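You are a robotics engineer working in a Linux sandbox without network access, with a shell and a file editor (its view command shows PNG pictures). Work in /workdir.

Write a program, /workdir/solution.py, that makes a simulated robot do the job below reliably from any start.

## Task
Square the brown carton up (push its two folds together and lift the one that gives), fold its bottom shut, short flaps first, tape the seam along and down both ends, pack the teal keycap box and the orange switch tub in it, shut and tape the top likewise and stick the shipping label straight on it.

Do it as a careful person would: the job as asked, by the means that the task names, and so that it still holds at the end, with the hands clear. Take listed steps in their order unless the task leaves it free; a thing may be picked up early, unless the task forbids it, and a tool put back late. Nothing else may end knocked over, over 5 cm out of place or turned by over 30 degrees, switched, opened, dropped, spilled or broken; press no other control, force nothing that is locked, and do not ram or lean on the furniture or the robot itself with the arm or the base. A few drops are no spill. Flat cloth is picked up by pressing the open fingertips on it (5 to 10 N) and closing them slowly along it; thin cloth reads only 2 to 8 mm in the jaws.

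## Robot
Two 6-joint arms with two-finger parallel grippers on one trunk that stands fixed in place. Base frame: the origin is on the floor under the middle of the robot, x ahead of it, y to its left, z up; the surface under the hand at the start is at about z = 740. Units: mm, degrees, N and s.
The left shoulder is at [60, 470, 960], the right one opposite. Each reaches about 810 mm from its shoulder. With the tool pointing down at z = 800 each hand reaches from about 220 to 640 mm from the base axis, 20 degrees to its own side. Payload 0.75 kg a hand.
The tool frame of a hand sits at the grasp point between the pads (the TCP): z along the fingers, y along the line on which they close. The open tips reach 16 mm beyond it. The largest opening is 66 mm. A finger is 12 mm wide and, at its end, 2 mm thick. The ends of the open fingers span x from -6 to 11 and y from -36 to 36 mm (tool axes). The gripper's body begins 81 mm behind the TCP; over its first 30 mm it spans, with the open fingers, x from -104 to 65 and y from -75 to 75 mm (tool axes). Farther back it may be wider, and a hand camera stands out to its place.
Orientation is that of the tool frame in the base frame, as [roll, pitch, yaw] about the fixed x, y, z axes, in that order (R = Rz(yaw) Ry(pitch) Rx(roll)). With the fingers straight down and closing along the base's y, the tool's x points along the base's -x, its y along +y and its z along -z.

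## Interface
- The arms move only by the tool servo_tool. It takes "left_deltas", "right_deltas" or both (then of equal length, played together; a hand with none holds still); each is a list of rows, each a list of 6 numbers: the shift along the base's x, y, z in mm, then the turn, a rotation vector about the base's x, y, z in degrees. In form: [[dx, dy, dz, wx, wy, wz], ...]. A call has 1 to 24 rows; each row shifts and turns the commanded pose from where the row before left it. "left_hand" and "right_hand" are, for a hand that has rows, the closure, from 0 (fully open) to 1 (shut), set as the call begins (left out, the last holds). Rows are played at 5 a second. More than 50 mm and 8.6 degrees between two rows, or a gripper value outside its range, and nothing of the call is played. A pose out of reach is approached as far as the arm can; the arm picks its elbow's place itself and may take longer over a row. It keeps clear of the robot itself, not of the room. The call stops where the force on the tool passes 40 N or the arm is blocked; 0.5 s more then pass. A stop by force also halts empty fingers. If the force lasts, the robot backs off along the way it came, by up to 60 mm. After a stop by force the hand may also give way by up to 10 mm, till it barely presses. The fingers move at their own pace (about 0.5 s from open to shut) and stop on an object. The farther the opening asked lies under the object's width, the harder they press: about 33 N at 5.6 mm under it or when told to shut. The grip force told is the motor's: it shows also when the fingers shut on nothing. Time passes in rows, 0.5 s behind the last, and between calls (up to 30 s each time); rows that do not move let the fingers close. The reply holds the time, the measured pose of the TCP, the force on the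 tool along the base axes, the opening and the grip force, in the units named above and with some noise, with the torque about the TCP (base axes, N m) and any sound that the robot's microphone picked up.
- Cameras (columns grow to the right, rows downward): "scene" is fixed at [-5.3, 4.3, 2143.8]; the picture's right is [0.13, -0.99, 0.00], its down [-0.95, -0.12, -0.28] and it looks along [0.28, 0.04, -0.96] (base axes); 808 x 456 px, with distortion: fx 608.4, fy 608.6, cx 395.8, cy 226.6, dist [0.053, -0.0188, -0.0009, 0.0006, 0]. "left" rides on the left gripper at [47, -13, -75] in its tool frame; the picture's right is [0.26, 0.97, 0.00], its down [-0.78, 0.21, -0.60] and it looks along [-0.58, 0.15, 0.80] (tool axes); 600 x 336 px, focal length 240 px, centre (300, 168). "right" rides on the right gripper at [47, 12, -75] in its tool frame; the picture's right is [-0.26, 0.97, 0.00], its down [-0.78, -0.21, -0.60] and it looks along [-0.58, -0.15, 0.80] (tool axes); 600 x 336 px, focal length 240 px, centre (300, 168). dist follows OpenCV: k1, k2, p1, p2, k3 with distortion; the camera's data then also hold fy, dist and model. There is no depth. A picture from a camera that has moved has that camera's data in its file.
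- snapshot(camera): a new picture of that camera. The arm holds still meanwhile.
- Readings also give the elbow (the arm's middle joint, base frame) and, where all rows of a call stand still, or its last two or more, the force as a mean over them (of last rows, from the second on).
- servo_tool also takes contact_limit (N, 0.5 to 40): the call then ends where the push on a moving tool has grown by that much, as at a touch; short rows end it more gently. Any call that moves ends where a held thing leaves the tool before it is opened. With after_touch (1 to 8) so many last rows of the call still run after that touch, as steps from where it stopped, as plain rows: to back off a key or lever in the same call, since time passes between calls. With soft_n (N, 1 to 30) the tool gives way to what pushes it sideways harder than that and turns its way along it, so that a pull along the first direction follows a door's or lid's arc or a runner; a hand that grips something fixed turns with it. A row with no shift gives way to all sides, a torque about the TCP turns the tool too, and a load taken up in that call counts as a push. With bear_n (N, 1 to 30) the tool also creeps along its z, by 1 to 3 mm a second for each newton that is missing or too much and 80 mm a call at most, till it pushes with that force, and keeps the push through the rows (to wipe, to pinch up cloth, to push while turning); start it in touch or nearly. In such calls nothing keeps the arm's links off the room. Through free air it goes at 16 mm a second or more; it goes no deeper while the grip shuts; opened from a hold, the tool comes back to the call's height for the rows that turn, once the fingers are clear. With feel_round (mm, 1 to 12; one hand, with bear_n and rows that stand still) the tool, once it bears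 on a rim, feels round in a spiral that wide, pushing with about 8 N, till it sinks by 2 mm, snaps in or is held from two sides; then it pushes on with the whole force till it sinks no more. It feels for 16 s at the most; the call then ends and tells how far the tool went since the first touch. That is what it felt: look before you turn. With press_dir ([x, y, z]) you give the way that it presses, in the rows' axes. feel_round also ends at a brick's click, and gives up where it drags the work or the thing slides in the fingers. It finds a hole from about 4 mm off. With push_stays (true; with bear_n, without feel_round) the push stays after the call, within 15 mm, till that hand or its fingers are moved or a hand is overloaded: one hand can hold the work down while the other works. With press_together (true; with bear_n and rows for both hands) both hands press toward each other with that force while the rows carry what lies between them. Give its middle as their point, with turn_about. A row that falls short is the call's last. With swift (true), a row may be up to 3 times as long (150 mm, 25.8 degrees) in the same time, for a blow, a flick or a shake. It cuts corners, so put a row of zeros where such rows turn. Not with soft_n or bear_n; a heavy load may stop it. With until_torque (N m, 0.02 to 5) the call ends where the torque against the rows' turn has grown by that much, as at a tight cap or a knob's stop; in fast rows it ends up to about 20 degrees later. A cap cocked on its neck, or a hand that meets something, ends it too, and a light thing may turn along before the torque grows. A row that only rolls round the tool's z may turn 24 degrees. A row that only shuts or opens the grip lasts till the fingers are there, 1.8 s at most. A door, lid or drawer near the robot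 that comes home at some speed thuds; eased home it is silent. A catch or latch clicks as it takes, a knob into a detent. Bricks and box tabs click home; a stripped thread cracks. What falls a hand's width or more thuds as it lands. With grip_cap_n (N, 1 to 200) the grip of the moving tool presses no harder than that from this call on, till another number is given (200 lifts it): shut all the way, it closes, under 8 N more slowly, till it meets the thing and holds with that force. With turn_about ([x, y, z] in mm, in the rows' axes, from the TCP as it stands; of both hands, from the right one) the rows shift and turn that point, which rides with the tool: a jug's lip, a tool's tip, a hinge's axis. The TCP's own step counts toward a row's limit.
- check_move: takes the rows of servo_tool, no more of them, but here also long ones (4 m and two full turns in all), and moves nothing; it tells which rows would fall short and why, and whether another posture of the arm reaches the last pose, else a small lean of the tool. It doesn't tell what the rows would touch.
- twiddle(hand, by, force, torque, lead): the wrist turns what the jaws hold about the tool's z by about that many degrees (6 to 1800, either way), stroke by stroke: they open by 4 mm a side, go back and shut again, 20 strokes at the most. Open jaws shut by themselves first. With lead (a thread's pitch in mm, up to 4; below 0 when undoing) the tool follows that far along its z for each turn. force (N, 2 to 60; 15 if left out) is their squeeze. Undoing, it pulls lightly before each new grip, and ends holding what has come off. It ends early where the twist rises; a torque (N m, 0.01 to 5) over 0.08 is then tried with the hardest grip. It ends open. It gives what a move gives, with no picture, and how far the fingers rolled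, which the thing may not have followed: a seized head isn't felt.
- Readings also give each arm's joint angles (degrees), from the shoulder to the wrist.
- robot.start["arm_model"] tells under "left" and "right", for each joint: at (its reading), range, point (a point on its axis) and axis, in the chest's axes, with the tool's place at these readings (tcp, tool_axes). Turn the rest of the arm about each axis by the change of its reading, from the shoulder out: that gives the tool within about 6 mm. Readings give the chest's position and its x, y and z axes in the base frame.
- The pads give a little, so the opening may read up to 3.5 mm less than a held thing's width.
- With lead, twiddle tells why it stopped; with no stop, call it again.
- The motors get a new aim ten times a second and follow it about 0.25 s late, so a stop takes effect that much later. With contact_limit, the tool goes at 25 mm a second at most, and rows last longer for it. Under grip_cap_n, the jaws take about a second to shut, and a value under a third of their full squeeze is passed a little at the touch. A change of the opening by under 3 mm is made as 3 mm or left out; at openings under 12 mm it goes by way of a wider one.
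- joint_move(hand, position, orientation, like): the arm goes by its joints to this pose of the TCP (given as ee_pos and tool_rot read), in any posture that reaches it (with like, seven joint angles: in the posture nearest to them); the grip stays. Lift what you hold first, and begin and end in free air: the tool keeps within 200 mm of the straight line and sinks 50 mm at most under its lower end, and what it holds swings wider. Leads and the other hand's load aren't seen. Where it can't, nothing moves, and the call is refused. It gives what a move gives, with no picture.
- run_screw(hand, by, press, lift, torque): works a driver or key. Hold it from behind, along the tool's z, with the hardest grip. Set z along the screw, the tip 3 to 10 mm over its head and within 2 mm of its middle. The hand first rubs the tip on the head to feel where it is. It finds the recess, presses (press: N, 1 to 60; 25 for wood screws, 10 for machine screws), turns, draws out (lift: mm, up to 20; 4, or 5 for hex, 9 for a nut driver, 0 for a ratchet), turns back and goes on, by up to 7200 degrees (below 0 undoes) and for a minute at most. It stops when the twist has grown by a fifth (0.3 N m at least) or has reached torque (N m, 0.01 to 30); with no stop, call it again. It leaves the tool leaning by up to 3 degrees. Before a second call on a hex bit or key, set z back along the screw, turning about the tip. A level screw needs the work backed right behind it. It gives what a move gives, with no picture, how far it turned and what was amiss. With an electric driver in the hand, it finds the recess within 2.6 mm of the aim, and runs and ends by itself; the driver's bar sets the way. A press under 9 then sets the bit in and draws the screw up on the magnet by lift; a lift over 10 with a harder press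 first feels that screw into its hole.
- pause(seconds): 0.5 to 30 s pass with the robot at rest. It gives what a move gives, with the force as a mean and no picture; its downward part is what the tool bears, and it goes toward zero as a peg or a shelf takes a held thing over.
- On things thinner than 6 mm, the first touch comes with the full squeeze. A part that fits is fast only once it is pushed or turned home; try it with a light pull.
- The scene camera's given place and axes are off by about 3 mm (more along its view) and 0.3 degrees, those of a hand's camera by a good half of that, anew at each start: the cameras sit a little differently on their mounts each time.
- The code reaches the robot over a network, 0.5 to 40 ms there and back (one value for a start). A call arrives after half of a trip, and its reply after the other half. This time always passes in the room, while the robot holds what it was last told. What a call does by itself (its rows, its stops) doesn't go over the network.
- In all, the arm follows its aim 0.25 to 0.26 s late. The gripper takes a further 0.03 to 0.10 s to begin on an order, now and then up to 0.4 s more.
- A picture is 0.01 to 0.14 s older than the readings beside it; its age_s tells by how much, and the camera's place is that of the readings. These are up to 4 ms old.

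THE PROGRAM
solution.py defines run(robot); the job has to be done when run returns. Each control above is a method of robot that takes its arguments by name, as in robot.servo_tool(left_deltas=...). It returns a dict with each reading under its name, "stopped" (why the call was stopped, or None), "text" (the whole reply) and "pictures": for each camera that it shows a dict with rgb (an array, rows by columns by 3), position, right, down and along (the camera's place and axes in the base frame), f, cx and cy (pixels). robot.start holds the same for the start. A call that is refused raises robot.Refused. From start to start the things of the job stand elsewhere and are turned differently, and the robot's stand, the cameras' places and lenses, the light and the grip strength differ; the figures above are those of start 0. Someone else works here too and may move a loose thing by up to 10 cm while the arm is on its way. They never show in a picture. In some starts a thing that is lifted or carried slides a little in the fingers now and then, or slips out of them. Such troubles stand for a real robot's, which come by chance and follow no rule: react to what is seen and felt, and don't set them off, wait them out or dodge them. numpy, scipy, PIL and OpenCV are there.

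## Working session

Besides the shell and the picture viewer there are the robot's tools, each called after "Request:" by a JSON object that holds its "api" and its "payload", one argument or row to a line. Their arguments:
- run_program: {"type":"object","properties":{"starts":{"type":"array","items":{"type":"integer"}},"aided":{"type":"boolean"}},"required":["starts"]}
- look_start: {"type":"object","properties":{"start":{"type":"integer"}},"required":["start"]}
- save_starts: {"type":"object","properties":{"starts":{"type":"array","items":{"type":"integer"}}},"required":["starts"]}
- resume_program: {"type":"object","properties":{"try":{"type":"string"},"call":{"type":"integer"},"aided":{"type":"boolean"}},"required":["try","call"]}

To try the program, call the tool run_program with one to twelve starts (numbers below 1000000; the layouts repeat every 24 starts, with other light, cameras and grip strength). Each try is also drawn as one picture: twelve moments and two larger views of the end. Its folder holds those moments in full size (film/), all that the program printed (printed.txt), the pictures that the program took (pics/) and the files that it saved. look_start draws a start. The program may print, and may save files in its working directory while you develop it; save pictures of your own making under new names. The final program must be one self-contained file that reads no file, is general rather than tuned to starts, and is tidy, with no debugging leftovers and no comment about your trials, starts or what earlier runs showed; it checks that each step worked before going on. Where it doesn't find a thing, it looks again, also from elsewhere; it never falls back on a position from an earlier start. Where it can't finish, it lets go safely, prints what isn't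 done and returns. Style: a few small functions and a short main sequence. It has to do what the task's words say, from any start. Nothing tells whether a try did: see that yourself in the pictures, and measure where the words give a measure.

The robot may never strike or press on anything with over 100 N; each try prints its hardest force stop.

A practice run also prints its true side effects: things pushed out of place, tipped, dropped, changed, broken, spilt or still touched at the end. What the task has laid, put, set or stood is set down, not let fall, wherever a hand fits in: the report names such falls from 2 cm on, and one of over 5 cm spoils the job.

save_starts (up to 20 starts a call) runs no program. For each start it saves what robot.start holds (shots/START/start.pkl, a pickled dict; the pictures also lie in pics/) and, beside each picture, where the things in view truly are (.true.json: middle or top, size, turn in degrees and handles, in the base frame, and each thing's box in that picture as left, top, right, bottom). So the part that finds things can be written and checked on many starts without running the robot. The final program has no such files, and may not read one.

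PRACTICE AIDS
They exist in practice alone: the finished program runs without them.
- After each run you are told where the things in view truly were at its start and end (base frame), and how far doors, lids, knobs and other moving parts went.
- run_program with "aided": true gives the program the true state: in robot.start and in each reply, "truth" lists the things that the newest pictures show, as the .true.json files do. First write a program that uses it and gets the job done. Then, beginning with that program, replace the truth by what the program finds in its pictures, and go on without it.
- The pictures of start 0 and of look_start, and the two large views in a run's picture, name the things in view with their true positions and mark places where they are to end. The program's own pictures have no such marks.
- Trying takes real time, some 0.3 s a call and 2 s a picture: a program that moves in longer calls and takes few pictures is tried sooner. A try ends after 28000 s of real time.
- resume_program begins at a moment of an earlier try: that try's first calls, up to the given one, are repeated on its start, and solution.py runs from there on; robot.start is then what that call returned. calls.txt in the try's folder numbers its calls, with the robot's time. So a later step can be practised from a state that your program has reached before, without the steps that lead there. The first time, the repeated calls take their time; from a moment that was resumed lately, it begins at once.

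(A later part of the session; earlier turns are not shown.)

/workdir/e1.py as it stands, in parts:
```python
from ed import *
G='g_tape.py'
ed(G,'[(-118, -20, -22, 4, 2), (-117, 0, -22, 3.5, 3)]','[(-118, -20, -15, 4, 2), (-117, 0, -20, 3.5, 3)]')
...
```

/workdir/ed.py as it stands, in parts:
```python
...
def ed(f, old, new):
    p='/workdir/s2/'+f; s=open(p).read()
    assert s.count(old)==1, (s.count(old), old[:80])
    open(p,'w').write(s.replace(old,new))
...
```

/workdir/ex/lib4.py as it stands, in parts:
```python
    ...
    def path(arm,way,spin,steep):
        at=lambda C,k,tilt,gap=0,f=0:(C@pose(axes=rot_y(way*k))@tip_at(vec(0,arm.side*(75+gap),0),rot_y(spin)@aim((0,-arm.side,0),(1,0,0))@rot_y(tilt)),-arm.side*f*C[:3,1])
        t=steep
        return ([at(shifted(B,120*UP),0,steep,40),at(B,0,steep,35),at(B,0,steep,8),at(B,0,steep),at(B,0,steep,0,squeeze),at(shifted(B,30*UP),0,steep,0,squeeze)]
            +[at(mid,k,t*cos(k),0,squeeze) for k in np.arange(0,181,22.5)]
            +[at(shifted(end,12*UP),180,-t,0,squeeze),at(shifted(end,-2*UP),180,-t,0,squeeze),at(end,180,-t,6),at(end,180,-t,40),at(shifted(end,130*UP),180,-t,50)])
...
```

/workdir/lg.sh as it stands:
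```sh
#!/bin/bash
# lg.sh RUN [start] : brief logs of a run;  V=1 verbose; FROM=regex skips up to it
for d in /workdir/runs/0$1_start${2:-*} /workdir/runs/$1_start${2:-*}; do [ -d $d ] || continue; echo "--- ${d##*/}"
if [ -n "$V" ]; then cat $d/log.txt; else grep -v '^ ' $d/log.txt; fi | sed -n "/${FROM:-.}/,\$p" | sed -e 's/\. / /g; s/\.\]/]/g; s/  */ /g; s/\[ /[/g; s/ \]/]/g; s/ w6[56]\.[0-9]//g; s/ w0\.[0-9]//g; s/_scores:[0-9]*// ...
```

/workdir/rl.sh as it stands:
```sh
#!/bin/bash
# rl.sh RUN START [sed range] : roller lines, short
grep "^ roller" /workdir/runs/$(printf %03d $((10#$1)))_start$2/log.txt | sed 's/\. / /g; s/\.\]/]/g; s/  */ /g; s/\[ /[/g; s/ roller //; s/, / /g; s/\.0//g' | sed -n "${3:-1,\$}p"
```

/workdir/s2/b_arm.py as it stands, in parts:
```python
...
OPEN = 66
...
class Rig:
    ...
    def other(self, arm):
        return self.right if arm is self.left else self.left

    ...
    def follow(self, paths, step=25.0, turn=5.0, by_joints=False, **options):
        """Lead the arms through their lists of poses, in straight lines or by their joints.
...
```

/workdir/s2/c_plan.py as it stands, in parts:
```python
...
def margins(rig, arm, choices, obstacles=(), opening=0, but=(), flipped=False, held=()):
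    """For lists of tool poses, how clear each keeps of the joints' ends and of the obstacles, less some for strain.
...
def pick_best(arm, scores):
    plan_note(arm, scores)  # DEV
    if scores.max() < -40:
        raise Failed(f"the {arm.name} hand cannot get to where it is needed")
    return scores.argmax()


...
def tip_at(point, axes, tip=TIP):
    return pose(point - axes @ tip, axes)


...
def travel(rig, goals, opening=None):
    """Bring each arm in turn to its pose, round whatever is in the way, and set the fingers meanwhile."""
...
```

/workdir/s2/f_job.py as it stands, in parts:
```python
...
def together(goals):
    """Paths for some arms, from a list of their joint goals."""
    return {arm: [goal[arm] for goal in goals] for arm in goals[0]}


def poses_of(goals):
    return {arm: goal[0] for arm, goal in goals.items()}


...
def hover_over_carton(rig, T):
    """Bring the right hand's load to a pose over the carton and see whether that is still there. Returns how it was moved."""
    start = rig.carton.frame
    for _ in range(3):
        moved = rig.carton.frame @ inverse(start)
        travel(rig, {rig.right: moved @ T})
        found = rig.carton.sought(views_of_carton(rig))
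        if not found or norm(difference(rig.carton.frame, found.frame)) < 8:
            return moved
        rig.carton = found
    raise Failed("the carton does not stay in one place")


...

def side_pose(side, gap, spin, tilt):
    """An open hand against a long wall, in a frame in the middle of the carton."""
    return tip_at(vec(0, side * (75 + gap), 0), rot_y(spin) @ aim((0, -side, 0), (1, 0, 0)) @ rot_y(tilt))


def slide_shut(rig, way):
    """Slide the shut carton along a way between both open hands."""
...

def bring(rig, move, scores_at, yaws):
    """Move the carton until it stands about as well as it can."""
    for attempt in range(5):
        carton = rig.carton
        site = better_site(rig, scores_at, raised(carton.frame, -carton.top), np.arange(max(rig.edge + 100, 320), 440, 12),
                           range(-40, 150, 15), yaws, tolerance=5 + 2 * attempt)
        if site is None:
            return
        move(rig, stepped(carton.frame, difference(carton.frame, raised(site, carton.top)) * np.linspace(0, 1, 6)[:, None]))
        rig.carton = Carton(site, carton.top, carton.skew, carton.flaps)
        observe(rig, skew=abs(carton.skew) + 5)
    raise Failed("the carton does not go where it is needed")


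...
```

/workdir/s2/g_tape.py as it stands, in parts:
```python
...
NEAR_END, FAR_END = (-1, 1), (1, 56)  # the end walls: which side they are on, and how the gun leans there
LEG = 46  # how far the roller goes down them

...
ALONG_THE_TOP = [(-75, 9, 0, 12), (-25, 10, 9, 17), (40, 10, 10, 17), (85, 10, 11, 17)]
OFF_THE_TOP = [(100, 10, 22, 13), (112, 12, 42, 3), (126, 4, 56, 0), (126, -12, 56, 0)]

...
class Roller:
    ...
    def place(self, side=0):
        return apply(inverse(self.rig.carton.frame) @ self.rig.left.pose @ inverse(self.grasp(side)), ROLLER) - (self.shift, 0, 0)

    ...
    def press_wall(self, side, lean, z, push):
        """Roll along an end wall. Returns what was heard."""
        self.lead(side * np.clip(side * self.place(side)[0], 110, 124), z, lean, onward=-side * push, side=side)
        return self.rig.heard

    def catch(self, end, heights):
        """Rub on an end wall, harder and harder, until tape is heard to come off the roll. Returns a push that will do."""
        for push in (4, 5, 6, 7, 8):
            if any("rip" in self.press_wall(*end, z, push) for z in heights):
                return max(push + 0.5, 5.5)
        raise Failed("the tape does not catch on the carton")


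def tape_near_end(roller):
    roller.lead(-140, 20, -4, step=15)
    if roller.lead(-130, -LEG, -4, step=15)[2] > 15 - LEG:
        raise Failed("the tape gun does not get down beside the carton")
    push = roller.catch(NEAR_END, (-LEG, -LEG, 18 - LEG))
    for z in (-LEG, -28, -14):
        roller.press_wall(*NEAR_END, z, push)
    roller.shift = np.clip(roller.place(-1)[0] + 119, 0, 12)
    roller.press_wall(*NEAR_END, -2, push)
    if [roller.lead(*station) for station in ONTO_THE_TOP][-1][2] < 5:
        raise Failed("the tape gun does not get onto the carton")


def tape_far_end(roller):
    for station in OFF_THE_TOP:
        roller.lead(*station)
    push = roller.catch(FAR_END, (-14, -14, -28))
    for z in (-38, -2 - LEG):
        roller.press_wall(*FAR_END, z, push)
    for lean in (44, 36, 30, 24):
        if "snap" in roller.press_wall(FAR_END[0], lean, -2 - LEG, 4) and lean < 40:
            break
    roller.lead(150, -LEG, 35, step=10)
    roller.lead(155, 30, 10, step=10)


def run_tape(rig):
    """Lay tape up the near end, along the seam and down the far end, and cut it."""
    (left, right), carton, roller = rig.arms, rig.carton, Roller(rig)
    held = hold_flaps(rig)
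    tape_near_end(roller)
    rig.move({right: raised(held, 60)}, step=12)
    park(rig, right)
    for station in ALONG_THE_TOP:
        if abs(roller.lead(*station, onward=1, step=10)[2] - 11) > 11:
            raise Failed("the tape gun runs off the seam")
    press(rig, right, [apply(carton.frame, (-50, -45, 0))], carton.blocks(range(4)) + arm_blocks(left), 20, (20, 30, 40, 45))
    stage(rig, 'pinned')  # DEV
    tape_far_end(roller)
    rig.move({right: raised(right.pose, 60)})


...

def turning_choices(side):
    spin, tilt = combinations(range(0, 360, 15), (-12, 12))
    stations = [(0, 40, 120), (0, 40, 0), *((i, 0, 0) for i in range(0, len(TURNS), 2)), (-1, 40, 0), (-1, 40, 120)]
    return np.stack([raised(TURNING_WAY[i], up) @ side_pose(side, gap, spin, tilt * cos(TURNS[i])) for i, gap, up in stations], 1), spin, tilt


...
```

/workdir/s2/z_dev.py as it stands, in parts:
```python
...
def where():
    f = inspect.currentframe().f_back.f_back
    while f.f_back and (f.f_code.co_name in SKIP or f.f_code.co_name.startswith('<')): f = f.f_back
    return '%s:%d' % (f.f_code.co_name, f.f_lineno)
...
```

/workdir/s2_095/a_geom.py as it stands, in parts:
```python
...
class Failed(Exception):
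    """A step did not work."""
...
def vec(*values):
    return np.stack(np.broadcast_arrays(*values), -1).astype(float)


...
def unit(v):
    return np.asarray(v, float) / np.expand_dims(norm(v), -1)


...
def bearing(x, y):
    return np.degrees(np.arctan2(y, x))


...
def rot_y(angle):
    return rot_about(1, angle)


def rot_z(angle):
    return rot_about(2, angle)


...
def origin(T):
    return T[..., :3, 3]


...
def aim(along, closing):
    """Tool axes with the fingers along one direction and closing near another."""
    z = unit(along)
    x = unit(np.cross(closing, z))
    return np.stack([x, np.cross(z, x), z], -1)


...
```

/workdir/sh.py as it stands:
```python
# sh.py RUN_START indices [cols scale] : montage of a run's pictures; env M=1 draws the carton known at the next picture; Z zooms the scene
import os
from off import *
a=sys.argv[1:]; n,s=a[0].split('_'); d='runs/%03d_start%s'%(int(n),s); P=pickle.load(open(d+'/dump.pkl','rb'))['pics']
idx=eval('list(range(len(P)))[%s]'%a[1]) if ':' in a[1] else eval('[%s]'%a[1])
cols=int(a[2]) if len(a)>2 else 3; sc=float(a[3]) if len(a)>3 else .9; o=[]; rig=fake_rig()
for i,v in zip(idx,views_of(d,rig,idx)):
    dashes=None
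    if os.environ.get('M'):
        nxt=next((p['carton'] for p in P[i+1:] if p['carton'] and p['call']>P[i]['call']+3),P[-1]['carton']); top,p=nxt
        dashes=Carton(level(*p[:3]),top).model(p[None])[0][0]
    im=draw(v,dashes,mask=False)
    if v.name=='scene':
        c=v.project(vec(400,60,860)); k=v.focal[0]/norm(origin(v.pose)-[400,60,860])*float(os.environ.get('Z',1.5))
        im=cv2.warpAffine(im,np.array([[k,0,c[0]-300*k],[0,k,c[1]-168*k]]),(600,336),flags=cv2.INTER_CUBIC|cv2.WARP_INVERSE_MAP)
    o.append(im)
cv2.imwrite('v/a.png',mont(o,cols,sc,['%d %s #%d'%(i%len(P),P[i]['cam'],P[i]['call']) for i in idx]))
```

View /workdir/v/a.png

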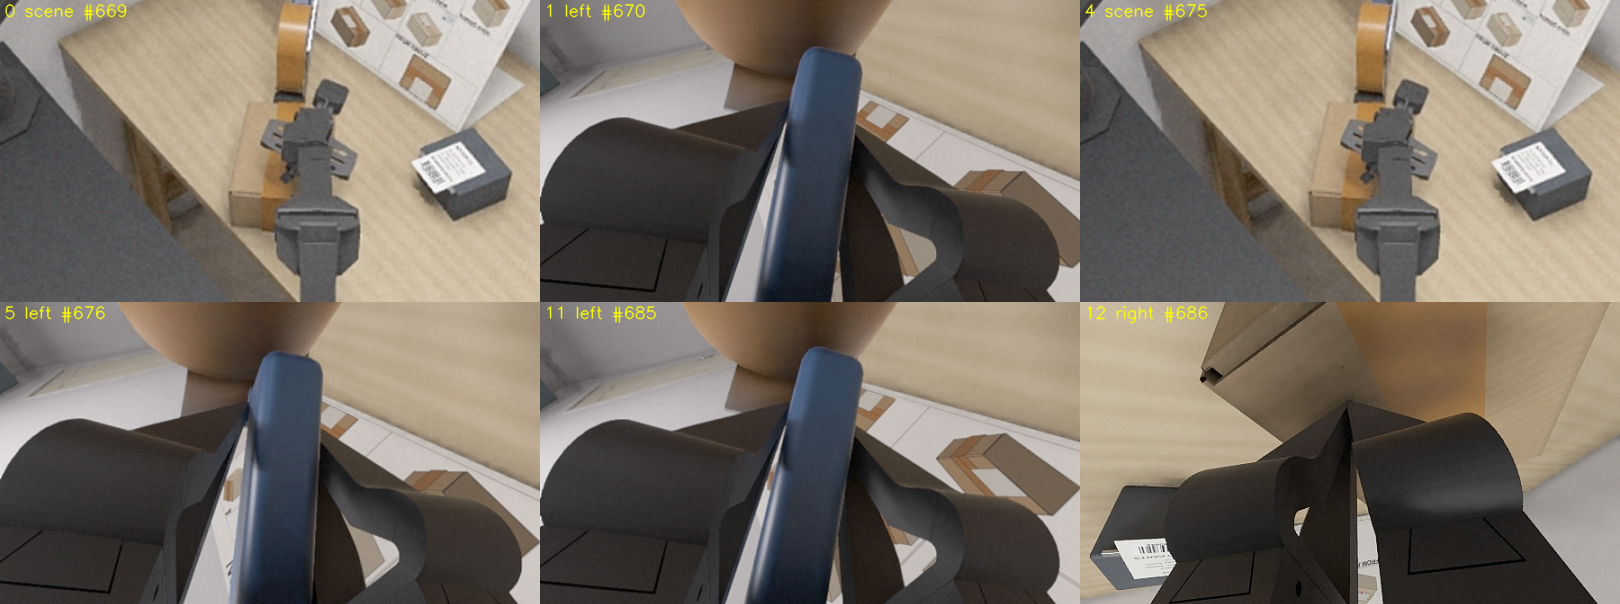

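```bash
cd /workdir; sed -n 112,134p s2/a_geom.py; cat > /tmp/e.py <<'E'
import sys; sys.path.insert(0,'/workdir')
from ed import *
between('f_job.py','def side_pose(','def bring(','''def corner_pose(side, end, turn, spin, tilt, gap=0, up=0):
    """An open hand astride one of the carton's upright edges, in the frame of the top."""
    inward = bearing(-end * side, -side)
    between = vec(109 * end * side, 79 * side, up - 30) + rot_z(inward - turn) @ (33, 0, 0)
    return tip_at(between - rot_z(inward + turn) @ (6 + gap, 0, 0), rot_z(inward + turn) @ rot_y(180 - tilt) @ rot_z(spin))


def slide_shut(rig, way):
    """Slide the shut carton along a way, with two opposite corners in the open hands."""
    holds = list(itertools.product((1, -1), (0, -18, 18), (0, 180), (35, 45, 55)))
    stations = (0, 22, 80), (0, 22, 0), (0, 0, 0), (len(way) // 2, 0, 0), (-1, 0, 0), (-1, 22, 0), (-1, 22, 80)
    choices = {arm: np.array([[way[i] @ corner_pose(arm.side, *hold, *off) for i, *off in stations] for hold in holds]) for arm in rig.arms}
    scores = np.array([margins(rig, arm, choices[arm], (), OPEN) - np.abs(holds)[:, 1] / 6 for arm in rig.arms])
    end = holds[np.reshape(scores, (2, 2, -1)).max(2).min(0).argmax() * len(holds) // 2][0]
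    best = {arm: holds[pick_best(arm, np.where(np.array(holds)[:, 0] == end, score, -999))] for arm, score in zip(rig.arms, scores)}

    def both(frame, *off):
        return {arm: frame @ corner_pose(arm.side, *best[arm], *off) for arm in rig.arms}

    travel(rig, both(way[0], 22, 80), OPEN)
    rig.follow(together([both(way[0], 22), both(way[0], 10)]), step=15)
    rig.follow(together([*map(both, way), both(way[-1], -1)]), step=8, turn=3, batch=12)
    rig.follow(together([both(way[-1], 22), both(way[-1], 22, 80)]), step=12)


''')
ed('g_tape.py','''def turning_choices(side):''','''def side_pose(side, gap, spin, tilt):
    """An open hand against a long wall, in a frame in the middle of the carton."""
    return tip_at(vec(0, side * (75 + gap), 0), rot_y(spin) @ aim((0, -side, 0), (1, 0, 0)) @ rot_y(tilt))


def turning_choices(side):''')
ed('g_tape.py','(126, 4, 56, 0), (126, -12, 56, 0)]','(133, 4, 56, 0), (133, -19, 56, 0)]')
ed('g_tape.py','''LEG = 46  # how far the roller goes down them''','''LEG = 44  # how far the roller goes down them''')
ed('g_tape.py','''        for push in (4, 5, 6, 7, 8):
            if any(''','''        for _ in range(3):
            before = self.place(end[0])[0]
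            if "rip" in self.press_wall(*end, heights[0], 4):
                return 5.5
            if abs(self.place(end[0])[0] - before) < 2:
                break
        for push in (4, 5, 6, 7):
            if any(''')
ed('g_tape.py','roller.catch(NEAR_END, (-LEG, -LEG, 18 - LEG))','roller.catch(NEAR_END, (-LEG, 18 - LEG))')
ed('g_tape.py','roller.catch(FAR_END, (-14, -14, -28))','roller.catch(FAR_END, (-19, -31))')
ed('g_tape.py','''    for z in (-38, -2 - LEG):''','''    for z in (-38, -4 - LEG):''')
ed('g_tape.py','FAR_END[0], lean, -2 - LEG, 4)','FAR_END[0], lean, -4 - LEG, 4)')
ed('g_tape.py','''            raise Failed("the tape gun runs off the seam")
''','''            raise Failed("the tape gun runs off the seam")
    carton.flaps[:] = 90
''')
E
python3 /tmp/e.py; ./mk.sh; cat dr.sh; ./dr.sh 2>&1 | tail -40 | cut -c1-220
```

```text
def raised(T, by):
    return shifted(T, np.multiply.outer(by, UP))


def aim(along, closing):
    """Tool axes with the fingers along one direction and closing near another."""
    z = unit(along)
    x = unit(np.cross(closing, z))
    return np.stack([x, np.cross(z, x), z], -1)


def difference(a, b):
    """The row that leads from pose a to pose b."""
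    return np.r_[origin(b) - origin(a), Rotation.from_matrix(b[:3, :3] @ a[:3, :3].T).as_rotvec(degrees=True)]


def stepped(T, row):
    return pose(origin(T) + row[..., :3], rot(row[..., 3:]) @ T[:3, :3])


def combinations(*ranges):
    """Every combination of some values, as one array for each range."""
#!/bin/bash
# dr.sh : dry runs of all stored layouts, short
cd /workdir; (python3 dry.py 0 1 2 3 4 5 > /tmp/d1.txt 2>&1 &  python3 dry.py 6 8 13 17 21 > /tmp/d2.txt 2>&1; wait)
cat /tmp/d1.txt /tmp/d2.txt | grep -v "^ *slide clear\|^ *inside\|^ *label\|^ *seam\|site squar" | awk '!/site/ || ($2 $3 $4 $5 != p) {print} /site/{p=$2 $3 $4 $5}' | sed -E 's/_scores:[0-9]+//; s/ margins//; s/ here.*//; s/\. +/ /g; s/\.\]/]/; s/^ +//; s/site //' | cut -c1-200 | tr '\n' ';' | sed 's/;start/\nstart/g'
start 0 edge 198.0;folding [380 50] 26 [16] score 10;taping [392 35] 48 [11, 12] score 9;turning [368 35] 5 [14, 14] score 9;folding [380 50] 26 [15] score 10;taping [368 35] 48 [12, 15] score 9;labelling [356 35] 40 [14
start 1 edge 194.0;folding [380 50] 26 [16] score 10;taping [356 35] 48 [17, 16] score 8;turning [380 35] 5 [14, 11] score 10;folding [380 50] 26 [15] score 10;taping [356 50] 52 [12, 10] score 8;labelling [356 50] 52 [1
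start 2 edge 294.0;plan stand_up:1433 l -2;folding [394 50] 26 [12] score 9;taping [394 35] 44 [18, 17] score 9;turning [394 35] 10 [14, 15] score 10;folding [394 50] 26 [13] score 9;taping [394 35] 44 [17, 17] score 9;l
start 3 edge 250.0;folding [374 50] 26 [16] score 10;taping [398 35] 44 [18, 17] score 9;turning [386 35] 10 [14, 15] score 10;folding [374 50] 26 [15] score 10;taping [398 35] 44 [17, 17] score 9;labelling [362 80] 40 [
start 4 edge 306.0;folding [406 65] 26 [13] score 9;taping [406 35] 44 [18, 16] score 9;turning [406 35] 10 [14, 15] score 9;folding [406 65] 26 [11] score 9;plan carry:1177 r -5;plan carry:1177 r -3;taping [406 35] 44 [
start 5 edge 198.0;folding [356 50] 26 [16] score 9;taping [368 35] 48 [18, 15] score 9;turning [356 20] 5 [14, 14] score 9;folding [356 50] 26 [15] score 9;taping [368 35] 48 [12, 15] score 9;labelling [332 80] 40 [12] 
start 6 edge 198.0;folding [356 50] 26 [16] score 9;taping [368 35] 48 [18, 15] score 9;turning [368 35] 5 [14, 14] score 9;folding [356 50] 26 [15] score 9;taping [368 35] 48 [12, 15] score 9;labelling [332 125] 48 [10]
start 8 edge 250.0;plan stand_up:1433 l 1;folding [374 50] 26 [16] score 10;taping [398 35] 44 [18, 17] score 9;turning [386 35] 10 [14, 15] score 10;folding [374 50] 26 [15] score 10;taping [398 35] 44 [17, 17] score 9;
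start 13 edge 194.0;plan carry:1177 l -16;plan stand_up:1433 l -4;folding [380 50] 26 [16] score 10;taping [356 50] 44 [18, 18] score 8;turning [332 140] -10 [4, 2] score -3;plan turn_over:2051 r 2;folding [380 50] 26 [1
start 17 edge 250.0;folding [374 50] 26 [16] score 10;taping [398 35] 44 [18, 17] score 9;turning [398 50] 15 [14, 11] score 9;folding [374 50] 26 [15] score 10;taping [398 35] 44 [10, 17] score 9;labelling [398 35] 44 [
start 21 edge 198.0;plan carry:1177 l 3;folding [380 50] 26 [16] score 10;taping [380 35] 48 [18, 14] score 9;turning [356 50] -5 [14, 14] score 8;folding [380 50] 26 [15] score 10;taping [368 35] 48 [12, 15] score 9;lab
```

```bash
cd /workdir; grep -h "plan\|TROUB\|CRASH\|Error" /tmp/d1.txt /tmp/d2.txt | sort | uniq -c | sort -rn | head -20; echo "TRIES = 2" >> solution.py
```

```text
      1     plan turn_over:2051 r 2
      1     plan take_label:2148 r -1
      1     plan stand_up:1433 l 1
      1     plan stand_up:1433 l -4
      1     plan stand_up:1433 l -2
      1     plan carry:1177 r -5
      1     plan carry:1177 r -3
      1     plan carry:1177 l 3
      1     plan carry:1177 l -16
```

Request:
{"api": "resume_program", "payload": {
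  "try": "096_start4",
  "call": 580,
  "aided": true
}}

```text
start 4: the program ran to its end; ended at 1252 s after 201 calls; force stops 0; side effects: none; picture: runs/098_start4/film.png
truly, at the start (base frame, mm): teal keycap box middle [411.0, -232.0, 756.0], turned -144.0 degrees; brown carton inside top [414.0, 258.0, 818.0], turned -54.0 degrees; orange switch tub middle [457.0, -50.0, 771.0], turned 177.0 degrees; shipping label middle [634.0, -122.0, 815.0], turned -101.0 degrees; brown carton left bottom flap middle [363.0, 259.0, 748.0], turned to 0.0 degrees (shut 90.0, open 0.0); brown carton left wall middle [428.0, 306.0, 748.0], turned to 2.0 degrees (shut 90.0, open 0.0); brown carton front bottom flap middle [378.0, 232.0, 742.0], turned to 0.0 degrees (shut 90.0, open 0.0); brown carton left top flap middle [493.0, 353.0, 748.0], turned to 0.0 degrees (shut 90.0, open 0.0); brown carton front top flap middle [513.0, 331.0, 742.0], turned to 0.0 degrees (shut 90.0, open 0.0); brown carton back bottom flap middle [466.0, 111.0, 751.0], turned to 0.0 degrees (shut 90.0, open 0.0); brown carton back wall middle [534.0, 160.0, 751.0], turned to 178.0 degrees (shut 90.0, open 0.0); brown carton back top flap middle [602.0, 209.0, 751.0], turned to 0.0 degrees (shut 90.0, open 0.0); blue tape gun middle [504.0, 537.0, 769.0], turned 11.0 degrees
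truly, at the end (base frame, mm): brown carton middle [345.0, 96.0, 787.0], turned 39.0 degrees; shipping label middle [375.0, 52.0, 835.0], turned -52.0 degrees; sticker roll middle [416.0, -500.0, 752.0], turned 90.0 degrees; blue tape gun middle [523.0, 552.0, 769.0], turned 18.0 degrees; brown carton front top flap middle [369.0, 67.0, 833.0], turned to 90.1 degrees (shut 90.0, open 0.0); brown carton right top flap middle [448.0, 81.0, 829.0], turned to 89.8 degrees (shut 90.0, open 0.0)
truly, parts that move: brown carton left bottom flap turns from 90 (shut) to 0 (open) degrees: 0 at the start, 0 to 89.8 on the way, 89.7 at the end; brown carton left wall turns from 90 (shut) to 0 (open) degrees: 2 at the start, 2 to 89 on the way, 88.9 at the end; brown carton front bottom flap turns from 90 (shut) to 0 (open) degrees: 0 at the start, 0 to 90.1 on the way, 89.9 at the end; brown carton left top flap turns from 90 (shut) to 0 (open) degrees: 0 at the start, 0 to 105.3 on the way, 89.8 at the end; brown carton front top flap turns from 90 (shut) to 0 (open) degrees: 0 at the start, -42.9 to 90.3 on the way, 90.1 at the end; brown carton back bottom flap turns from 90 (shut) to 0 (open) degrees: 0 at the start, 0 to 90.1 on the way, 89.9 at the end; brown carton back wall turns from 90 (shut) to 0 (open) degrees: 178 at the start, 91 to 178 on the way, 91.1 at the end; brown carton back top flap turns from 90 (shut) to 0 (open) degrees: 0 at the start, -38.6 to 90.3 on the way, 90.1 at the end
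```

```bash
cd /workdir; ./lg.sh 98 | cut -c1-170; ./rl.sh 98 4 | cut -c1-90; python3 sh.py 98_4 -3: 3 .9
```

```text
--- 098_start4
resumed /workdir/runs/096_start4/state_922.80.pkl 922.8
site taping [406 35] 44 [17, 17] score 9 here -1005
MOVED brown carton ([377.0, 121.0, 787.0], 583) [349.0, 103.0, 787.0] #584 slide_shut:1496 [array([56, 36, 29], dtype=int32), array([17, -200, 34], dtype=int32)]
carton #592 P0 q0.37 [402 43 38 -4 89 52 86 45] 
site taping [406 35] 44 [17, 17] score 9 here -6
carton #603 P3 q0.38 [402 43 38 -4 90 52 86 44] 
site taping [406 35] 44 [17, 17] score 9 here -4
carton #614 P6 q0.38 [401 41 38 -4 89 51 86 44] 
site taping [406 35] 44 [17, 17] score 9 here -1
find tape gun m0.54 q0.37 [521 549] 17 err [0.8 2.2] -0.4
gun q0.48 [-0.3 1.7 -3.1 0.9 -4.3 0.3] true [4.4 -1.2 -1.4] roller err [-1.1 -2.6 2.6]
== measured call 639 t 1040 cpu 13 grip 19.8 MB 547
carton #648 P15 q0.22 [404 43 40 5 90 90 90 90] true [402 40 40 -1 90 90 90 90]
== pinned call 673 t 1094 cpu 16 grip 20.4 MB 699
carton #703 P18 q0.24 [404 40 39 -1 90 90 90 90] 
tape [69 69 58 59 58 61 60 58 54 45 42 41 36 38] [0.3 0.3 0.7 0.2 0.2]
== tape_seam call 704 t 1157 cpu 19 grip 20.4 MB 799
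carton #710 P21 q0.26 [403 39 39 -2 90 90 90 90] 
find label m0.00 q0.08 [336 -40] -7 err [-314 21.3] 3.8
site labelling [402.9 39] 39 [18] score 10 here 10
find label m0.59 q0.49 [640 -121] -10 err [-0.1 0.3] 0.5
carton #731 P26 q0.29 [403 38 40 0 90 90 90 90] 
label in hand [2.1 -2.8 5.9 -0.7 -0.4] 0.37
carton #756 P30 q0.26 [402 39 39 -2 90 90 90 90] 
find label m0.87 q0.49 [382 52] -141 err [0.2 -0.3] -179.5
label [-7 23 -77] -0.9
== stick_label call 778 t 1247 cpu 28 grip 20.4 MB 836
== park call 781 t 1252 cpu 28 grip 20.4 MB 836
(-140 20 -4 0 0 '') [-141 3 16] -4 T[-144 1 15]-4 w21.9
(-130 -44 -4 0 0 '') [-131 4 -49] -5 T[-133 3 -51]-4 w21.9
(-124 -44 1 0 4 '') [-118 1 -49] 0 T[-123 -2 -51]1 w22
(-118 -44 1 0 4 '') [-120 2 -50] 2 T[-124 -2 -52]3 w22.2
(-120 -44 1 0 4 '') [-124 -1 -47] 4 T[-124 -7 -49]3 w22.7
(-124 -44 1 0 4 '') [-124 -0 -48] 2 T[-123 -5 -50]1 w22.9
(-124 -26 1 0 4 ' rip') [-123 2 -32] 2 T[-124 -3 -34]2 w23.2
(-123 -44 1 0 5.5 ' rip') [-123 0 -48] 2 T[-125 -5 -51]2 w23.8
(-123 -28 1 0 5.5 ' snap rip snap rip') [-124 2 -37] 1 T[-122 -2 -38]0 w24.2
(-124 -14 1 0 5.5 ' rip') [-123 1 -19] 1 T[-124 -2 -22]1 w24.6
(-123 -2 1 0 5.5 '') [-122 2 -8] 1 T[-125 -1 -11]2 w24.9
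(-126 2 -4 0 0 '') [-127 1 -2] -4 T[-133 1 -8]-3 w21.9
(-126 26 -4 0 0 '') [-126 4 19] -4 T[-130 4 13]-3 w21.9
(-94 26 -4 0 0 '') [-95 3 19] -4 T[-100 3 12]-3 w21.9
(-92 10 -4 9 0 ' rip') [-98 -4 12] -4 T[-97 4 8]-4 w21.9
(-75 9 0 12 1 ' rip') [-74 -4 12] 0 T[-75 3 8]-1 w21.9
(-25 10 9 17 1 ' rip') [-26 -3 12] 9 T[-30 3 8]9 w21.9
(40 10 10 17 1 ' rip rip') [40 -1 12] 9 T[38 7 8]9 w21.9
(85 10 11 17 1 ' rip') [86 -0 12] 10 T[84 7 7]10 w21.9
(100 10 22 13 0 '') [95 -1 10] 21 T[90 8 7]22 w21.9
(112 12 42 3 0 '') [115 4 6] 41 T[110 8 4]41 w21.7
(133 4 56 0 0 '') [132 3 -1] 56 T[127 7 -2]55 w21.9
(133 -19 56 0 0 '') [132 2 -24] 56 T[126 7 -25]56 w21.9
(124 -19 56 0 -4 '') [125 2 -27] 54 T[119 8 -28]54 w22.3
(124 -19 56 0 -4 ' rip') [129 -0 -30] 52 T[120 8 -28]53 w23.3
(124 -38 56 0 -5.5 ' rip') [127 -1 -43] 54 T[124 19 -45]53 w24.2
(124 -48 56 0 -5.5 '') [126 -1 -48] 56 T[123 20 -50]55 w24.2
(124 -48 44 0 -4 ' snap rip') [126 1 -50] 44 T[124 20 -53]43 w24.3
(124 -48 36 0 -4 ' snap') [128 1 -49] 36 T[126 22 -51]36 w24.3
(150 -44 35 0 0 '') [148 1 -49] 35 T[171 21 -61]26 w23.9
(155 30 10 0 0 '') [153 4 24] 10 T[173 9 19]4 w23.3
```

View /workdir/v/a.png

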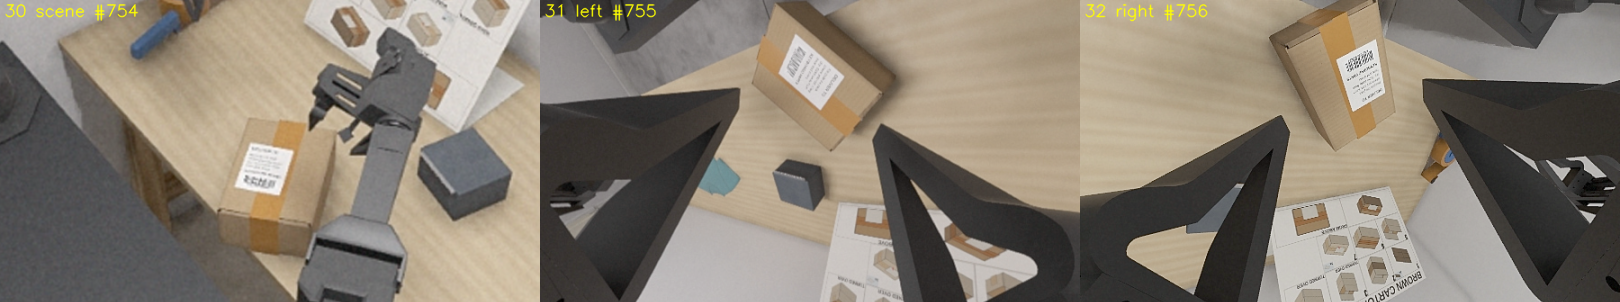

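```bash
cd /workdir; cat > /tmp/e.py <<'E'
import sys; sys.path.insert(0,'/workdir')
from ed import *
between('f_job.py','def corner_pose(','def bring(','''def corner_pose(side, end, turn, spin, tilt, gap=0, up=0):
    """An open hand astride one of the carton's upright edges, in the frame of the top."""
    inward = bearing(-end * side, -side)
    between = vec(109 * end * side, 79 * side, up - 30) + rot_z(inward - end * turn) @ (33, 0, 0)
    facing = rot_z(inward + end * turn)
    return tip_at(between - facing @ (4 + gap, 0, 0), facing @ rot_y(180 - tilt) @ rot_z(spin))


def slide_shut(rig, way):
    """Slide the shut carton along a way, with two opposite corners in the open hands."""
    stations = (0, 24, 80), (0, 24), (0,), (len(way) // 2,), (-1,), (-1, 24), (-1, 24, 80)

    def best_hold(arm, end):
        holds = list(itertools.product([end], (19, 8, 26), (0, 180), (35, 45, 55)))
        choices = np.array([[way[i] @ corner_pose(arm.side, *hold, *off) for i, *off in stations] for hold in holds])
        scores = margins(rig, arm, choices, (), OPEN) - np.abs(np.array(holds)[:, 1] - 19) / 3
        return scores.max(), holds[scores.argmax()]

    best = max(({arm: best_hold(arm, end) for arm in rig.arms} for end in (1, -1)), key=lambda pair: min(pair.values()))

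    def both(frame, *off, push=0):
        poses = {arm: frame @ corner_pose(arm.side, *hold, *off) for arm, (_, hold) in best.items()}
        return {arm: (T, push * unit(origin(poses[rig.other(arm)]) - origin(T))) for arm, T in poses.items()}

    travel(rig, poses_of(both(way[0], 24, 80)), OPEN)
    rig.follow(together([both(way[0], 24), both(way[0], 10)]), step=15)
    rig.follow(together([both(frame, push=2.5) for frame in way]), step=8, turn=3, batch=12)
    rig.follow(together([both(way[-1], 24), both(way[-1], 24, 80)]), step=12)


''')
ed('g_tape.py','110, 124), z, lean','110, 128), z, lean')
E
python3 /tmp/e.py; ./mk.sh; python3 dry.py 13 | tail -12 | cut -c1-150; cp -r s2 s2_099
```

```text
    site folding_scores:1726 [380.  50.] 26 margins [15] score 10 here -1017
    site folding_scores:1726 [380.  50.] 26 margins [15] score 10 here 10
    inside keycap box [np.int64(1584), np.int64(1584)]
    inside switch tub [np.int64(1584), np.int64(1584)]
    site folding_scores:1726 [380.  50.] 26 margins [15] score 10 here 10
    site folding_scores:1726 [380.  50.] 26 margins [15] score 10 here 10
    site taping_scores:1790 [380.  80.] 44 margins [12, 18] score 8 here -1004
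    site taping_scores:1790 [380.  80.] 44 margins [12, 18] score 8 here 8
    site labelling_scores:2145 [380.  80.] 44 margins [18] score 10 here 10
    label in hand [0. 0. 0. 0. 0.] 1
    label [  0.  26. -77.] 0.0
    calls 458 cpu 33 set_down/l/furn1:-3 set_down/l/flat carton:-11 carry/r/flat carton:2 wedge_open/l/furn1:2 stand_up/l/furn0:1 stand_up/l/tape gun:
```

Request:
{"api": "run_program", "payload": {
  "starts": [6,7,8,9,10,11,12,13],
  "aided": true
}}

```text
start 6: the program ran to its end; ended at 1430 s after 770 calls; force stops 0; side effects: none; picture: runs/099_start6/film.png
truly, at the start (base frame, mm): teal keycap box middle [399.0, -127.0, 756.0], turned -76.0 degrees; brown carton inside top [302.0, 359.0, 818.0], turned -73.0 degrees; orange switch tub middle [393.0, 6.0, 771.0], turned -75.0 degrees; shipping label middle [556.0, 65.0, 815.0], turned -102.0 degrees; brown carton right bottom flap middle [317.0, 175.0, 744.0], turned to -0.0 degrees (shut 90.0, open 0.0); brown carton back bottom flap middle [304.0, 203.0, 751.0], turned to 0.0 degrees (shut 90.0, open 0.0); brown carton back wall middle [384.0, 228.0, 751.0], turned to 178.0 degrees (shut 90.0, open 0.0); brown carton left top flap middle [407.0, 423.0, 748.0], turned to 0.0 degrees (shut 90.0, open 0.0); brown carton front top flap middle [419.0, 396.0, 742.0], turned to 0.0 degrees (shut 90.0, open 0.0); brown carton left wall middle [330.0, 399.0, 748.0], turned to 2.0 degrees (shut 90.0, open 0.0); label feeder middle [589.0, 58.0, 777.0], turned -102.0 degrees; brown carton back top flap middle [464.0, 253.0, 751.0], turned to 0.0 degrees (shut 90.0, open 0.0); blue tape gun middle [419.0, 613.0, 769.0], turned 11.0 degrees; brown carton left bottom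 flap middle [254.0, 376.0, 748.0], turned to 0.0 degrees (shut 90.0, open 0.0); brown carton front bottom flap middle [259.0, 346.0, 742.0], turned to 0.0 degrees (shut 90.0, open 0.0); carton leaflet middle [757.0, 372.0, 873.0], turned -94.0 degrees
truly, at the end (base frame, mm): brown carton middle [275.0, 171.0, 787.0], turned 48.0 degrees; shipping label middle [309.0, 128.0, 835.0], turned -41.0 degrees; sticker roll middle [316.0, -400.0, 752.0], turned 90.0 degrees; teal t-shirt middle [500.0, -655.0, 742.0], its own corners (two of the hem, then the upper outer ends) [[231.0, -486.0, 742.0], [250.0, -850.0, 743.0], [641.0, -922.0, 743.0], [612.0, -374.0, 743.0]], the middle of its top edge [724.0, -643.0, 742.0], 100% lying open; brown carton right top flap middle [379.0, 171.0, 829.0], turned to 89.8 degrees (shut 90.0, open 0.0); blue tape gun middle [452.0, 616.0, 769.0], turned 8.0 degrees; brown carton right wall middle [404.0, 200.0, 787.0], turned to 89.0 degrees (shut 90.0, open 0.0); brown carton front top flap middle [304.0, 145.0, 833.0], turned to 90.1 degrees (shut 90.0, open 0.0); brown carton back top flap middle [363.0, 96.0, 833.0], turned to 90.1 degrees (shut 90.0, open 0.0); badge tub middle [296.0, -905.0, 760.0], turned -90.0 degrees; brown carton left top flap middle [287.0, 69.0, 829.0], turned to 89.8 degrees (shut 90.0, open 0.0)
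truly, parts that move: brown carton right bottom flap turns from 90 (shut) to 0 (open) degrees: -0 at the start, -0.1 to 104.7 on the way, 89.7 at the end; brown carton back bottom flap turns from 90 (shut) to 0 (open) degrees: 0 at the start, -0.7 to 90.3 on the way, 90 at the end; brown carton back wall turns from 90 (shut) to 0 (open) degrees: 178 at the start, 89.3 to 178 on the way, 91 at the end; brown carton left top flap turns from 90 (shut) to 0 (open) degrees: 0 at the start, 0 to 104 on the way, 89.8 at the end; brown carton front top flap turns from 90 (shut) to 0 (open) degrees: 0 at the start, -81.6 to 90.3 on the way, 90.1 at the end; brown carton left wall turns from 90 (shut) to 0 (open) degrees: 2 at the start, 2 to 90.7 on the way, 89 at the end; brown carton back top flap turns from 90 (shut) to 0 (open) degrees: 0 at the start, -77.3 to 90.3 on the way, 90.1 at the end; brown carton left bottom flap turns from 90 (shut) to 0 (open) degrees: 0 at the start, 0 to 111.5 on the way, 89.7 at the end

start 7: the program ran to its end; ended at 1444 s after 799 calls; force stops 0; side effects: none; picture: runs/099_start7/film.png
truly, at the start (base frame, mm): teal keycap box middle [325.0, -173.0, 756.0], turned 81.0 degrees; brown carton inside top [406.0, 270.0, 818.0], turned -90.0 degrees; orange switch tub middle [390.0, -36.0, 771.0], turned -117.0 degrees; shipping label middle [554.0, -105.0, 815.0], turned -90.0 degrees; brown carton left wall middle [446.0, 300.0, 748.0], turned to 2.0 degrees (shut 90.0, open 0.0); brown carton left top flap middle [526.0, 300.0, 748.0], turned to 0.0 degrees (shut 90.0, open 0.0); brown carton left bottom flap middle [366.0, 300.0, 748.0], turned to 0.0 degrees (shut 90.0, open 0.0); brown carton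 front top flap middle [530.0, 270.0, 742.0], turned to 0.0 degrees (shut 90.0, open 0.0); brown carton front bottom flap middle [362.0, 270.0, 742.0], turned to 0.0 degrees (shut 90.0, open 0.0); brown carton right bottom flap middle [366.0, 90.0, 744.0], turned to -0.0 degrees (shut 90.0, open 0.0); blue tape gun middle [430.0, 489.0, 769.0], turned 10.0 degrees; brown carton back bottom flap middle [362.0, 120.0, 751.0], turned to 0.0 degrees (shut 90.0, open 0.0); brown carton back wall middle [446.0, 120.0, 751.0], turned to 178.0 degrees (shut 90.0, open 0.0); brown carton back top flap middle [530.0, 120.0, 751.0], turned to 0.0 degrees (shut 90.0, open 0.0); label feeder middle [587.0, -105.0, 777.0], turned -90.0 degrees; carton leaflet middle [825.0, 195.0, 873.0], turned -90.0 degrees
truly, at the end (base frame, mm): brown carton middle [345.0, 81.0, 787.0], turned 47.0 degrees; shipping label middle [380.0, 43.0, 835.0], turned -40.0 degrees; sticker roll middle [366.0, -500.0, 752.0], turned 90.0 degrees; blue tape gun middle [449.0, 497.0, 769.0], turned 13.0 degrees; teal t-shirt middle [550.0, -754.0, 742.0], its own corners (two of the hem, then the upper outer ends) [[281.0, -586.0, 742.0], [301.0, -950.0, 743.0], [692.0, -1022.0, 743.0], [663.0, -474.0, 743.0]], the middle of its top edge [774.0, -743.0, 742.0], 100% lying open
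truly, parts that move: brown carton left wall turns from 90 (shut) to 0 (open) degrees: 2 at the start, 2 to 92.6 on the way, 88.7 at the end; brown carton left top flap turns from 90 (shut) to 0 (open) degrees: 0 at the start, 0 to 110.9 on the way, 89.9 at the end; brown carton left bottom flap turns from 90 (shut) to 0 (open) degrees: 0 at the start, 0 to 108.5 on the way, 89.7 at the end; brown carton front top flap turns from 90 (shut) to 0 (open) degrees: 0 at the start, -80.4 to 90.3 on the way, 90.2 at the end; brown carton front bottom flap turns from 90 (shut) to 0 (open) degrees: 0 at the start, -3.7 to 90.3 on the way, 89.9 at the end; brown carton right bottom flap turns from 90 (shut) to 0 (open) degrees: -0 at the start, -0.2 to 111.8 on the way, 89.7 at the end; brown carton back bottom flap turns from 90 (shut) to 0 (open) degrees: 0 at the start, -0.6 to 90.3 on the way, 90 at the end; brown carton back wall turns from 90 (shut) to 0 (open) degrees: 178 at the start, 87.4 to 178 on the way, 91.3 at the end
the keycap box is not in the fingers: trying again
the right arm does not reach [388.  -1. 911.]: trying again

start 8: the simulator could not run this start; take another

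start 9: the simulator could not run this start; take another

start 10: the program ran to its end; ended at 1431 s after 750 calls; force stops 0; side effects: none; picture: runs/099_start10/film.png
truly, at the start (base frame, mm): teal keycap box middle [337.0, -155.0, 756.0], turned -174.0 degrees; brown carton inside top [455.0, 277.0, 818.0], turned 8.0 degrees; orange switch tub middle [354.0, 69.0, 771.0], turned -106.0 degrees; shipping label middle [569.0, 70.0, 815.0], turned -71.0 degrees; brown carton left top flap middle [409.0, 392.0, 748.0], turned to 0.0 degrees (shut 90.0, open 0.0); brown carton front top flap middle [439.0, 400.0, 742.0], turned to 0.1 degrees (shut 90.0, open 0.0); label feeder middle [600.0, 81.0, 777.0], turned -71.0 degrees; brown carton left wall middle [420.0, 313.0, 748.0], turned to 2.0 degrees (shut 90.0, open 0.0); brown carton left bottom flap middle [431.0, 233.0, 748.0], turned to 0.0 degrees (shut 90.0, open 0.0); blue tape gun middle [467.0, 554.0, 769.0], turned 2.0 degrees; brown carton front bottom flap middle [461.0, 234.0, 742.0], turned to 0.0 degrees (shut 90.0, open 0.0); brown carton back top flap middle [587.0, 420.0, 751.0], turned to 0.0 degrees (shut 90.0, open 0.0); brown carton back wall middle [599.0, 337.0, 751.0], turned to 178.0 degrees (shut 90.0, open 0.0); brown carton back bottom flap middle [610.0, 254.0, 751.0], turned to 0.0 degrees (shut 90.0, open 0.0)
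truly, at the end (base frame, mm): brown carton middle [328.0, 76.0, 861.0], turned -138.0 degrees; teal keycap box middle [369.0, -340.0, 756.0], turned -178.0 degrees; brown carton inside top [380.0, 20.0, 901.0], turned -138.0 degrees; orange switch tub middle [529.0, -340.0, 771.0], turned -146.0 degrees; shipping label middle [571.0, 66.0, 815.0], turned -70.0 degrees; brown carton right bottom flap middle [329.0, -28.0, 903.0], turned to 90.0 degrees (shut 90.0, open 0.0); brown carton left bottom flap middle [430.0, 65.0, 903.0], turned to 90.0 degrees (shut 90.0, open 0.0); brown carton right wall middle [300.0, -53.0, 861.0], turned to 89.1 degrees (shut 90.0, open 0.0); brown carton left wall middle [458.0, 91.0, 861.0], turned to 89.1 degrees (shut 90.0, open 0.0); brown carton back bottom flap middle [404.0, -10.0, 907.0], turned to 90.3 degrees (shut 90.0, open 0.0); brown carton front bottom flap middle [354.0, 48.0, 907.0], turned to 90.3 degrees (shut 90.0, open 0.0); brown carton back wall middle [430.0, -39.0, 861.0], turned to 90.9 degrees (shut 90.0, open 0.0); brown carton right top flap middle [300.0, -53.0, 782.0], turned to -0.0 degrees (shut 90.0, open 0.0); brown carton left top flap middle [458.0, 91.0, 782.0], turned to 0.2 degrees (shut 90.0, open 0.0); label feeder middle [602.0, 78.0, 777.0], turned -70.0 degrees; brown carton front top flap middle [329.0, 75.0, 778.0], turned to 1.5 degrees (shut 90.0, open 0.0)
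truly, parts that move: brown carton left top flap turns from 90 (shut) to 0 (open) degrees: 0 at the start, 0 to 0.5 on the way, 0.2 at the end; brown carton front top flap turns from 90 (shut) to 0 (open) degrees: 0.1 at the start, -2 to 2.7 on the way, 1.5 at the end; brown carton left wall turns from 90 (shut) to 0 (open) degrees: 2 at the start, 2 to 92.5 on the way, 89.1 at the end; brown carton left bottom flap turns from 90 (shut) to 0 (open) degrees: 0 at the start, 0 to 107.6 on the way, 90 at the end; brown carton front bottom flap turns from 90 (shut) to 0 (open) degrees: 0 at the start, -6.9 to 90.3 on the way, 90.3 at the end; brown carton back top flap turns from 90 (shut) to 0 (open) degrees: 0 at the start, -2 to 3.4 on the way, -0.8 at the end; brown carton back wall turns from 90 (shut) to 0 (open) degrees: 178 at the start, 87.5 to 178 on the way, 90.9 at the end; brown carton back bottom flap turns from 90 (shut) to 0 (open) degrees: 0 at the start, -2.5 to 90.3 on the way, 90.3 at the end
the tape does not cover the seam and both ends: trying again
the tape does not cover the seam and both ends: trying again
the tape does not catch on the carton: trying again

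start 11: the simulator could not run this start; take another

start 12: the simulator could not run this start; take another

start 13: the program ran to its end; ended at 220 s after 165 calls; force stops 0; side effects: none; picture: runs/099_start13/film.png
truly, at the start (base frame, mm): teal keycap box middle [337.0, -137.0, 756.0], turned -83.0 degrees; brown carton inside top [373.0, 253.0, 818.0], turned -117.0 degrees; orange switch tub middle [558.0, 171.0, 771.0], turned 93.0 degrees; shipping label middle [427.0, -118.0, 815.0], turned -75.0 degrees; brown carton back top flap middle [416.0, 64.0, 751.0], turned to 0.0 degrees (shut 90.0, open 0.0); brown carton back wall middle [341.0, 102.0, 751.0], turned to 178.0 degrees (shut 90.0, open 0.0); label feeder middle [459.0, -110.0, 777.0], turned -75.0 degrees; brown carton back bottom flap middle [266.0, 139.0, 751.0], turned to 0.0 degrees (shut 90.0, open 0.0); brown carton front top flap middle [483.0, 198.0, 742.0], turned to 0.0 degrees (shut 90.0, open 0.0); brown carton left bottom flap middle [350.0, 298.0, 748.0], turned to 0.0 degrees (shut 90.0, open 0.0); blue tape gun middle [426.0, 514.0, 769.0], turned 10.0 degrees; brown carton left wall middle [422.0, 262.0, 748.0], turned to 2.0 degrees (shut 90.0, open 0.0); brown carton front bottom flap middle [333.0, 273.0, 742.0], turned to 0.0 degrees (shut 90.0, open 0.0); brown carton left top flap middle [493.0, 227.0, 748.0], turned to 0.0 degrees (shut 90.0, open 0.0)
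truly, at the end (base frame, mm): teal keycap box middle [363.0, -118.0, 756.0], turned -84.0 degrees; brown carton inside top [373.0, 253.0, 818.0], turned -117.0 degrees; orange switch tub middle [558.0, 171.0, 771.0], turned 93.0 degrees; shipping label middle [427.0, -118.0, 815.0], turned -75.0 degrees
truly, parts that move: brown carton back top flap turns from 90 (shut) to 0 (open) degrees: 0 at the start, 0 to 0 on the way, 0 at the end; brown carton back wall turns from 90 (shut) to 0 (open) degrees: 178 at the start, 178 to 178 on the way, 178 at the end; brown carton back bottom flap turns from 90 (shut) to 0 (open) degrees: 0 at the start, 0 to 0 on the way, 0 at the end; brown carton front top flap turns from 90 (shut) to 0 (open) degrees: 0 at the start, 0 to 0 on the way, 0 at the end; brown carton left bottom flap turns from 90 (shut) to 0 (open) degrees: 0 at the start, 0 to 0 on the way, 0 at the end; brown carton left wall turns from 90 (shut) to 0 (open) degrees: 2 at the start, 2 to 2 on the way, 2 at the end; brown carton front bottom flap turns from 90 (shut) to 0 (open) degrees: 0 at the start, 0 to 0 on the way, 0 at the end; brown carton left top flap turns from 90 (shut) to 0 (open) degrees: 0 at the start, 0 to 0 on the way, 0 at the end
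the keycap box is not in the fingers: trying again
the left hand cannot get to where it is needed: trying again
the left hand cannot get to where it is needed: trying again
the left hand cannot get to where it is needed: trying again
the left hand cannot get to where it is needed: trying again
the left hand cannot get to where it is needed: trying again
the left hand cannot get to where it is needed: trying again
the left hand cannot get to where it is needed: trying again
the left hand cannot get to where it is needed: trying again
the left hand cannot get to where it is needed: trying again
the left hand cannot get to where it is needed: trying again
the left hand cannot get to where it is needed: trying again
the left hand cannot get to where it is needed: trying again
the left hand cannot get to where it is needed: trying again
the left hand cannot get to where it is needed: trying again
```

```bash
cd /workdir; ls runs | grep 099; for s in 8 9 11 12; do ls runs/099_start$s | tr '\n' ' '; grep "==\|TROUB" runs/099_start$s/log.txt | tail -3 | cut -c1-150; tail -2 runs/099_start$s/log.txt | cut -c1-150; done; free -m; df -h /workdir | tail -1
```

```text
099_start10
099_start11
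099_start12
099_start13
099_start6
099_start7
099_start8
099_start9
log.txt pics printed.txt solution.py find switch tub m0.73 q0.44 [470 -40] -26 err [-4.   8.2] 0.0
find tape gun m0.71 q0.33 [534 534] 29 err [-1.6 11.9] 2.2
log.txt pics printed.txt solution.py find keycap box m0.69 q0.29 [ 365 -176] -131 err [-1.  -3.2] -0.4
find switch tub m0.71 q0.41 [ 514 -204] -29 err [-1.8  2.7] 0.0
log.txt pics printed.txt solution.py find keycap box m0.64 q0.31 [ 318 -139] -94 err [ 2.6 -1.5] 0.7
find switch tub m0.62 q0.42 [ 425 -148] -18 err [1.8 4.7] 0.0
log.txt pics printed.txt solution.py find switch tub m0.61 q0.46 [438 -69] 0 err [ 0.4 -3.9] 0.0
find tape gun m0.70 q0.36 [517 507] -1 err [ 3.1 -1.1] 0.1
               total        used        free      shared  buff/cache   available
Mem:            3984         364        3444          13         406        3619
Swap:              0           0           0
/dev/vda        252G  5.1G   77G   7% /
```

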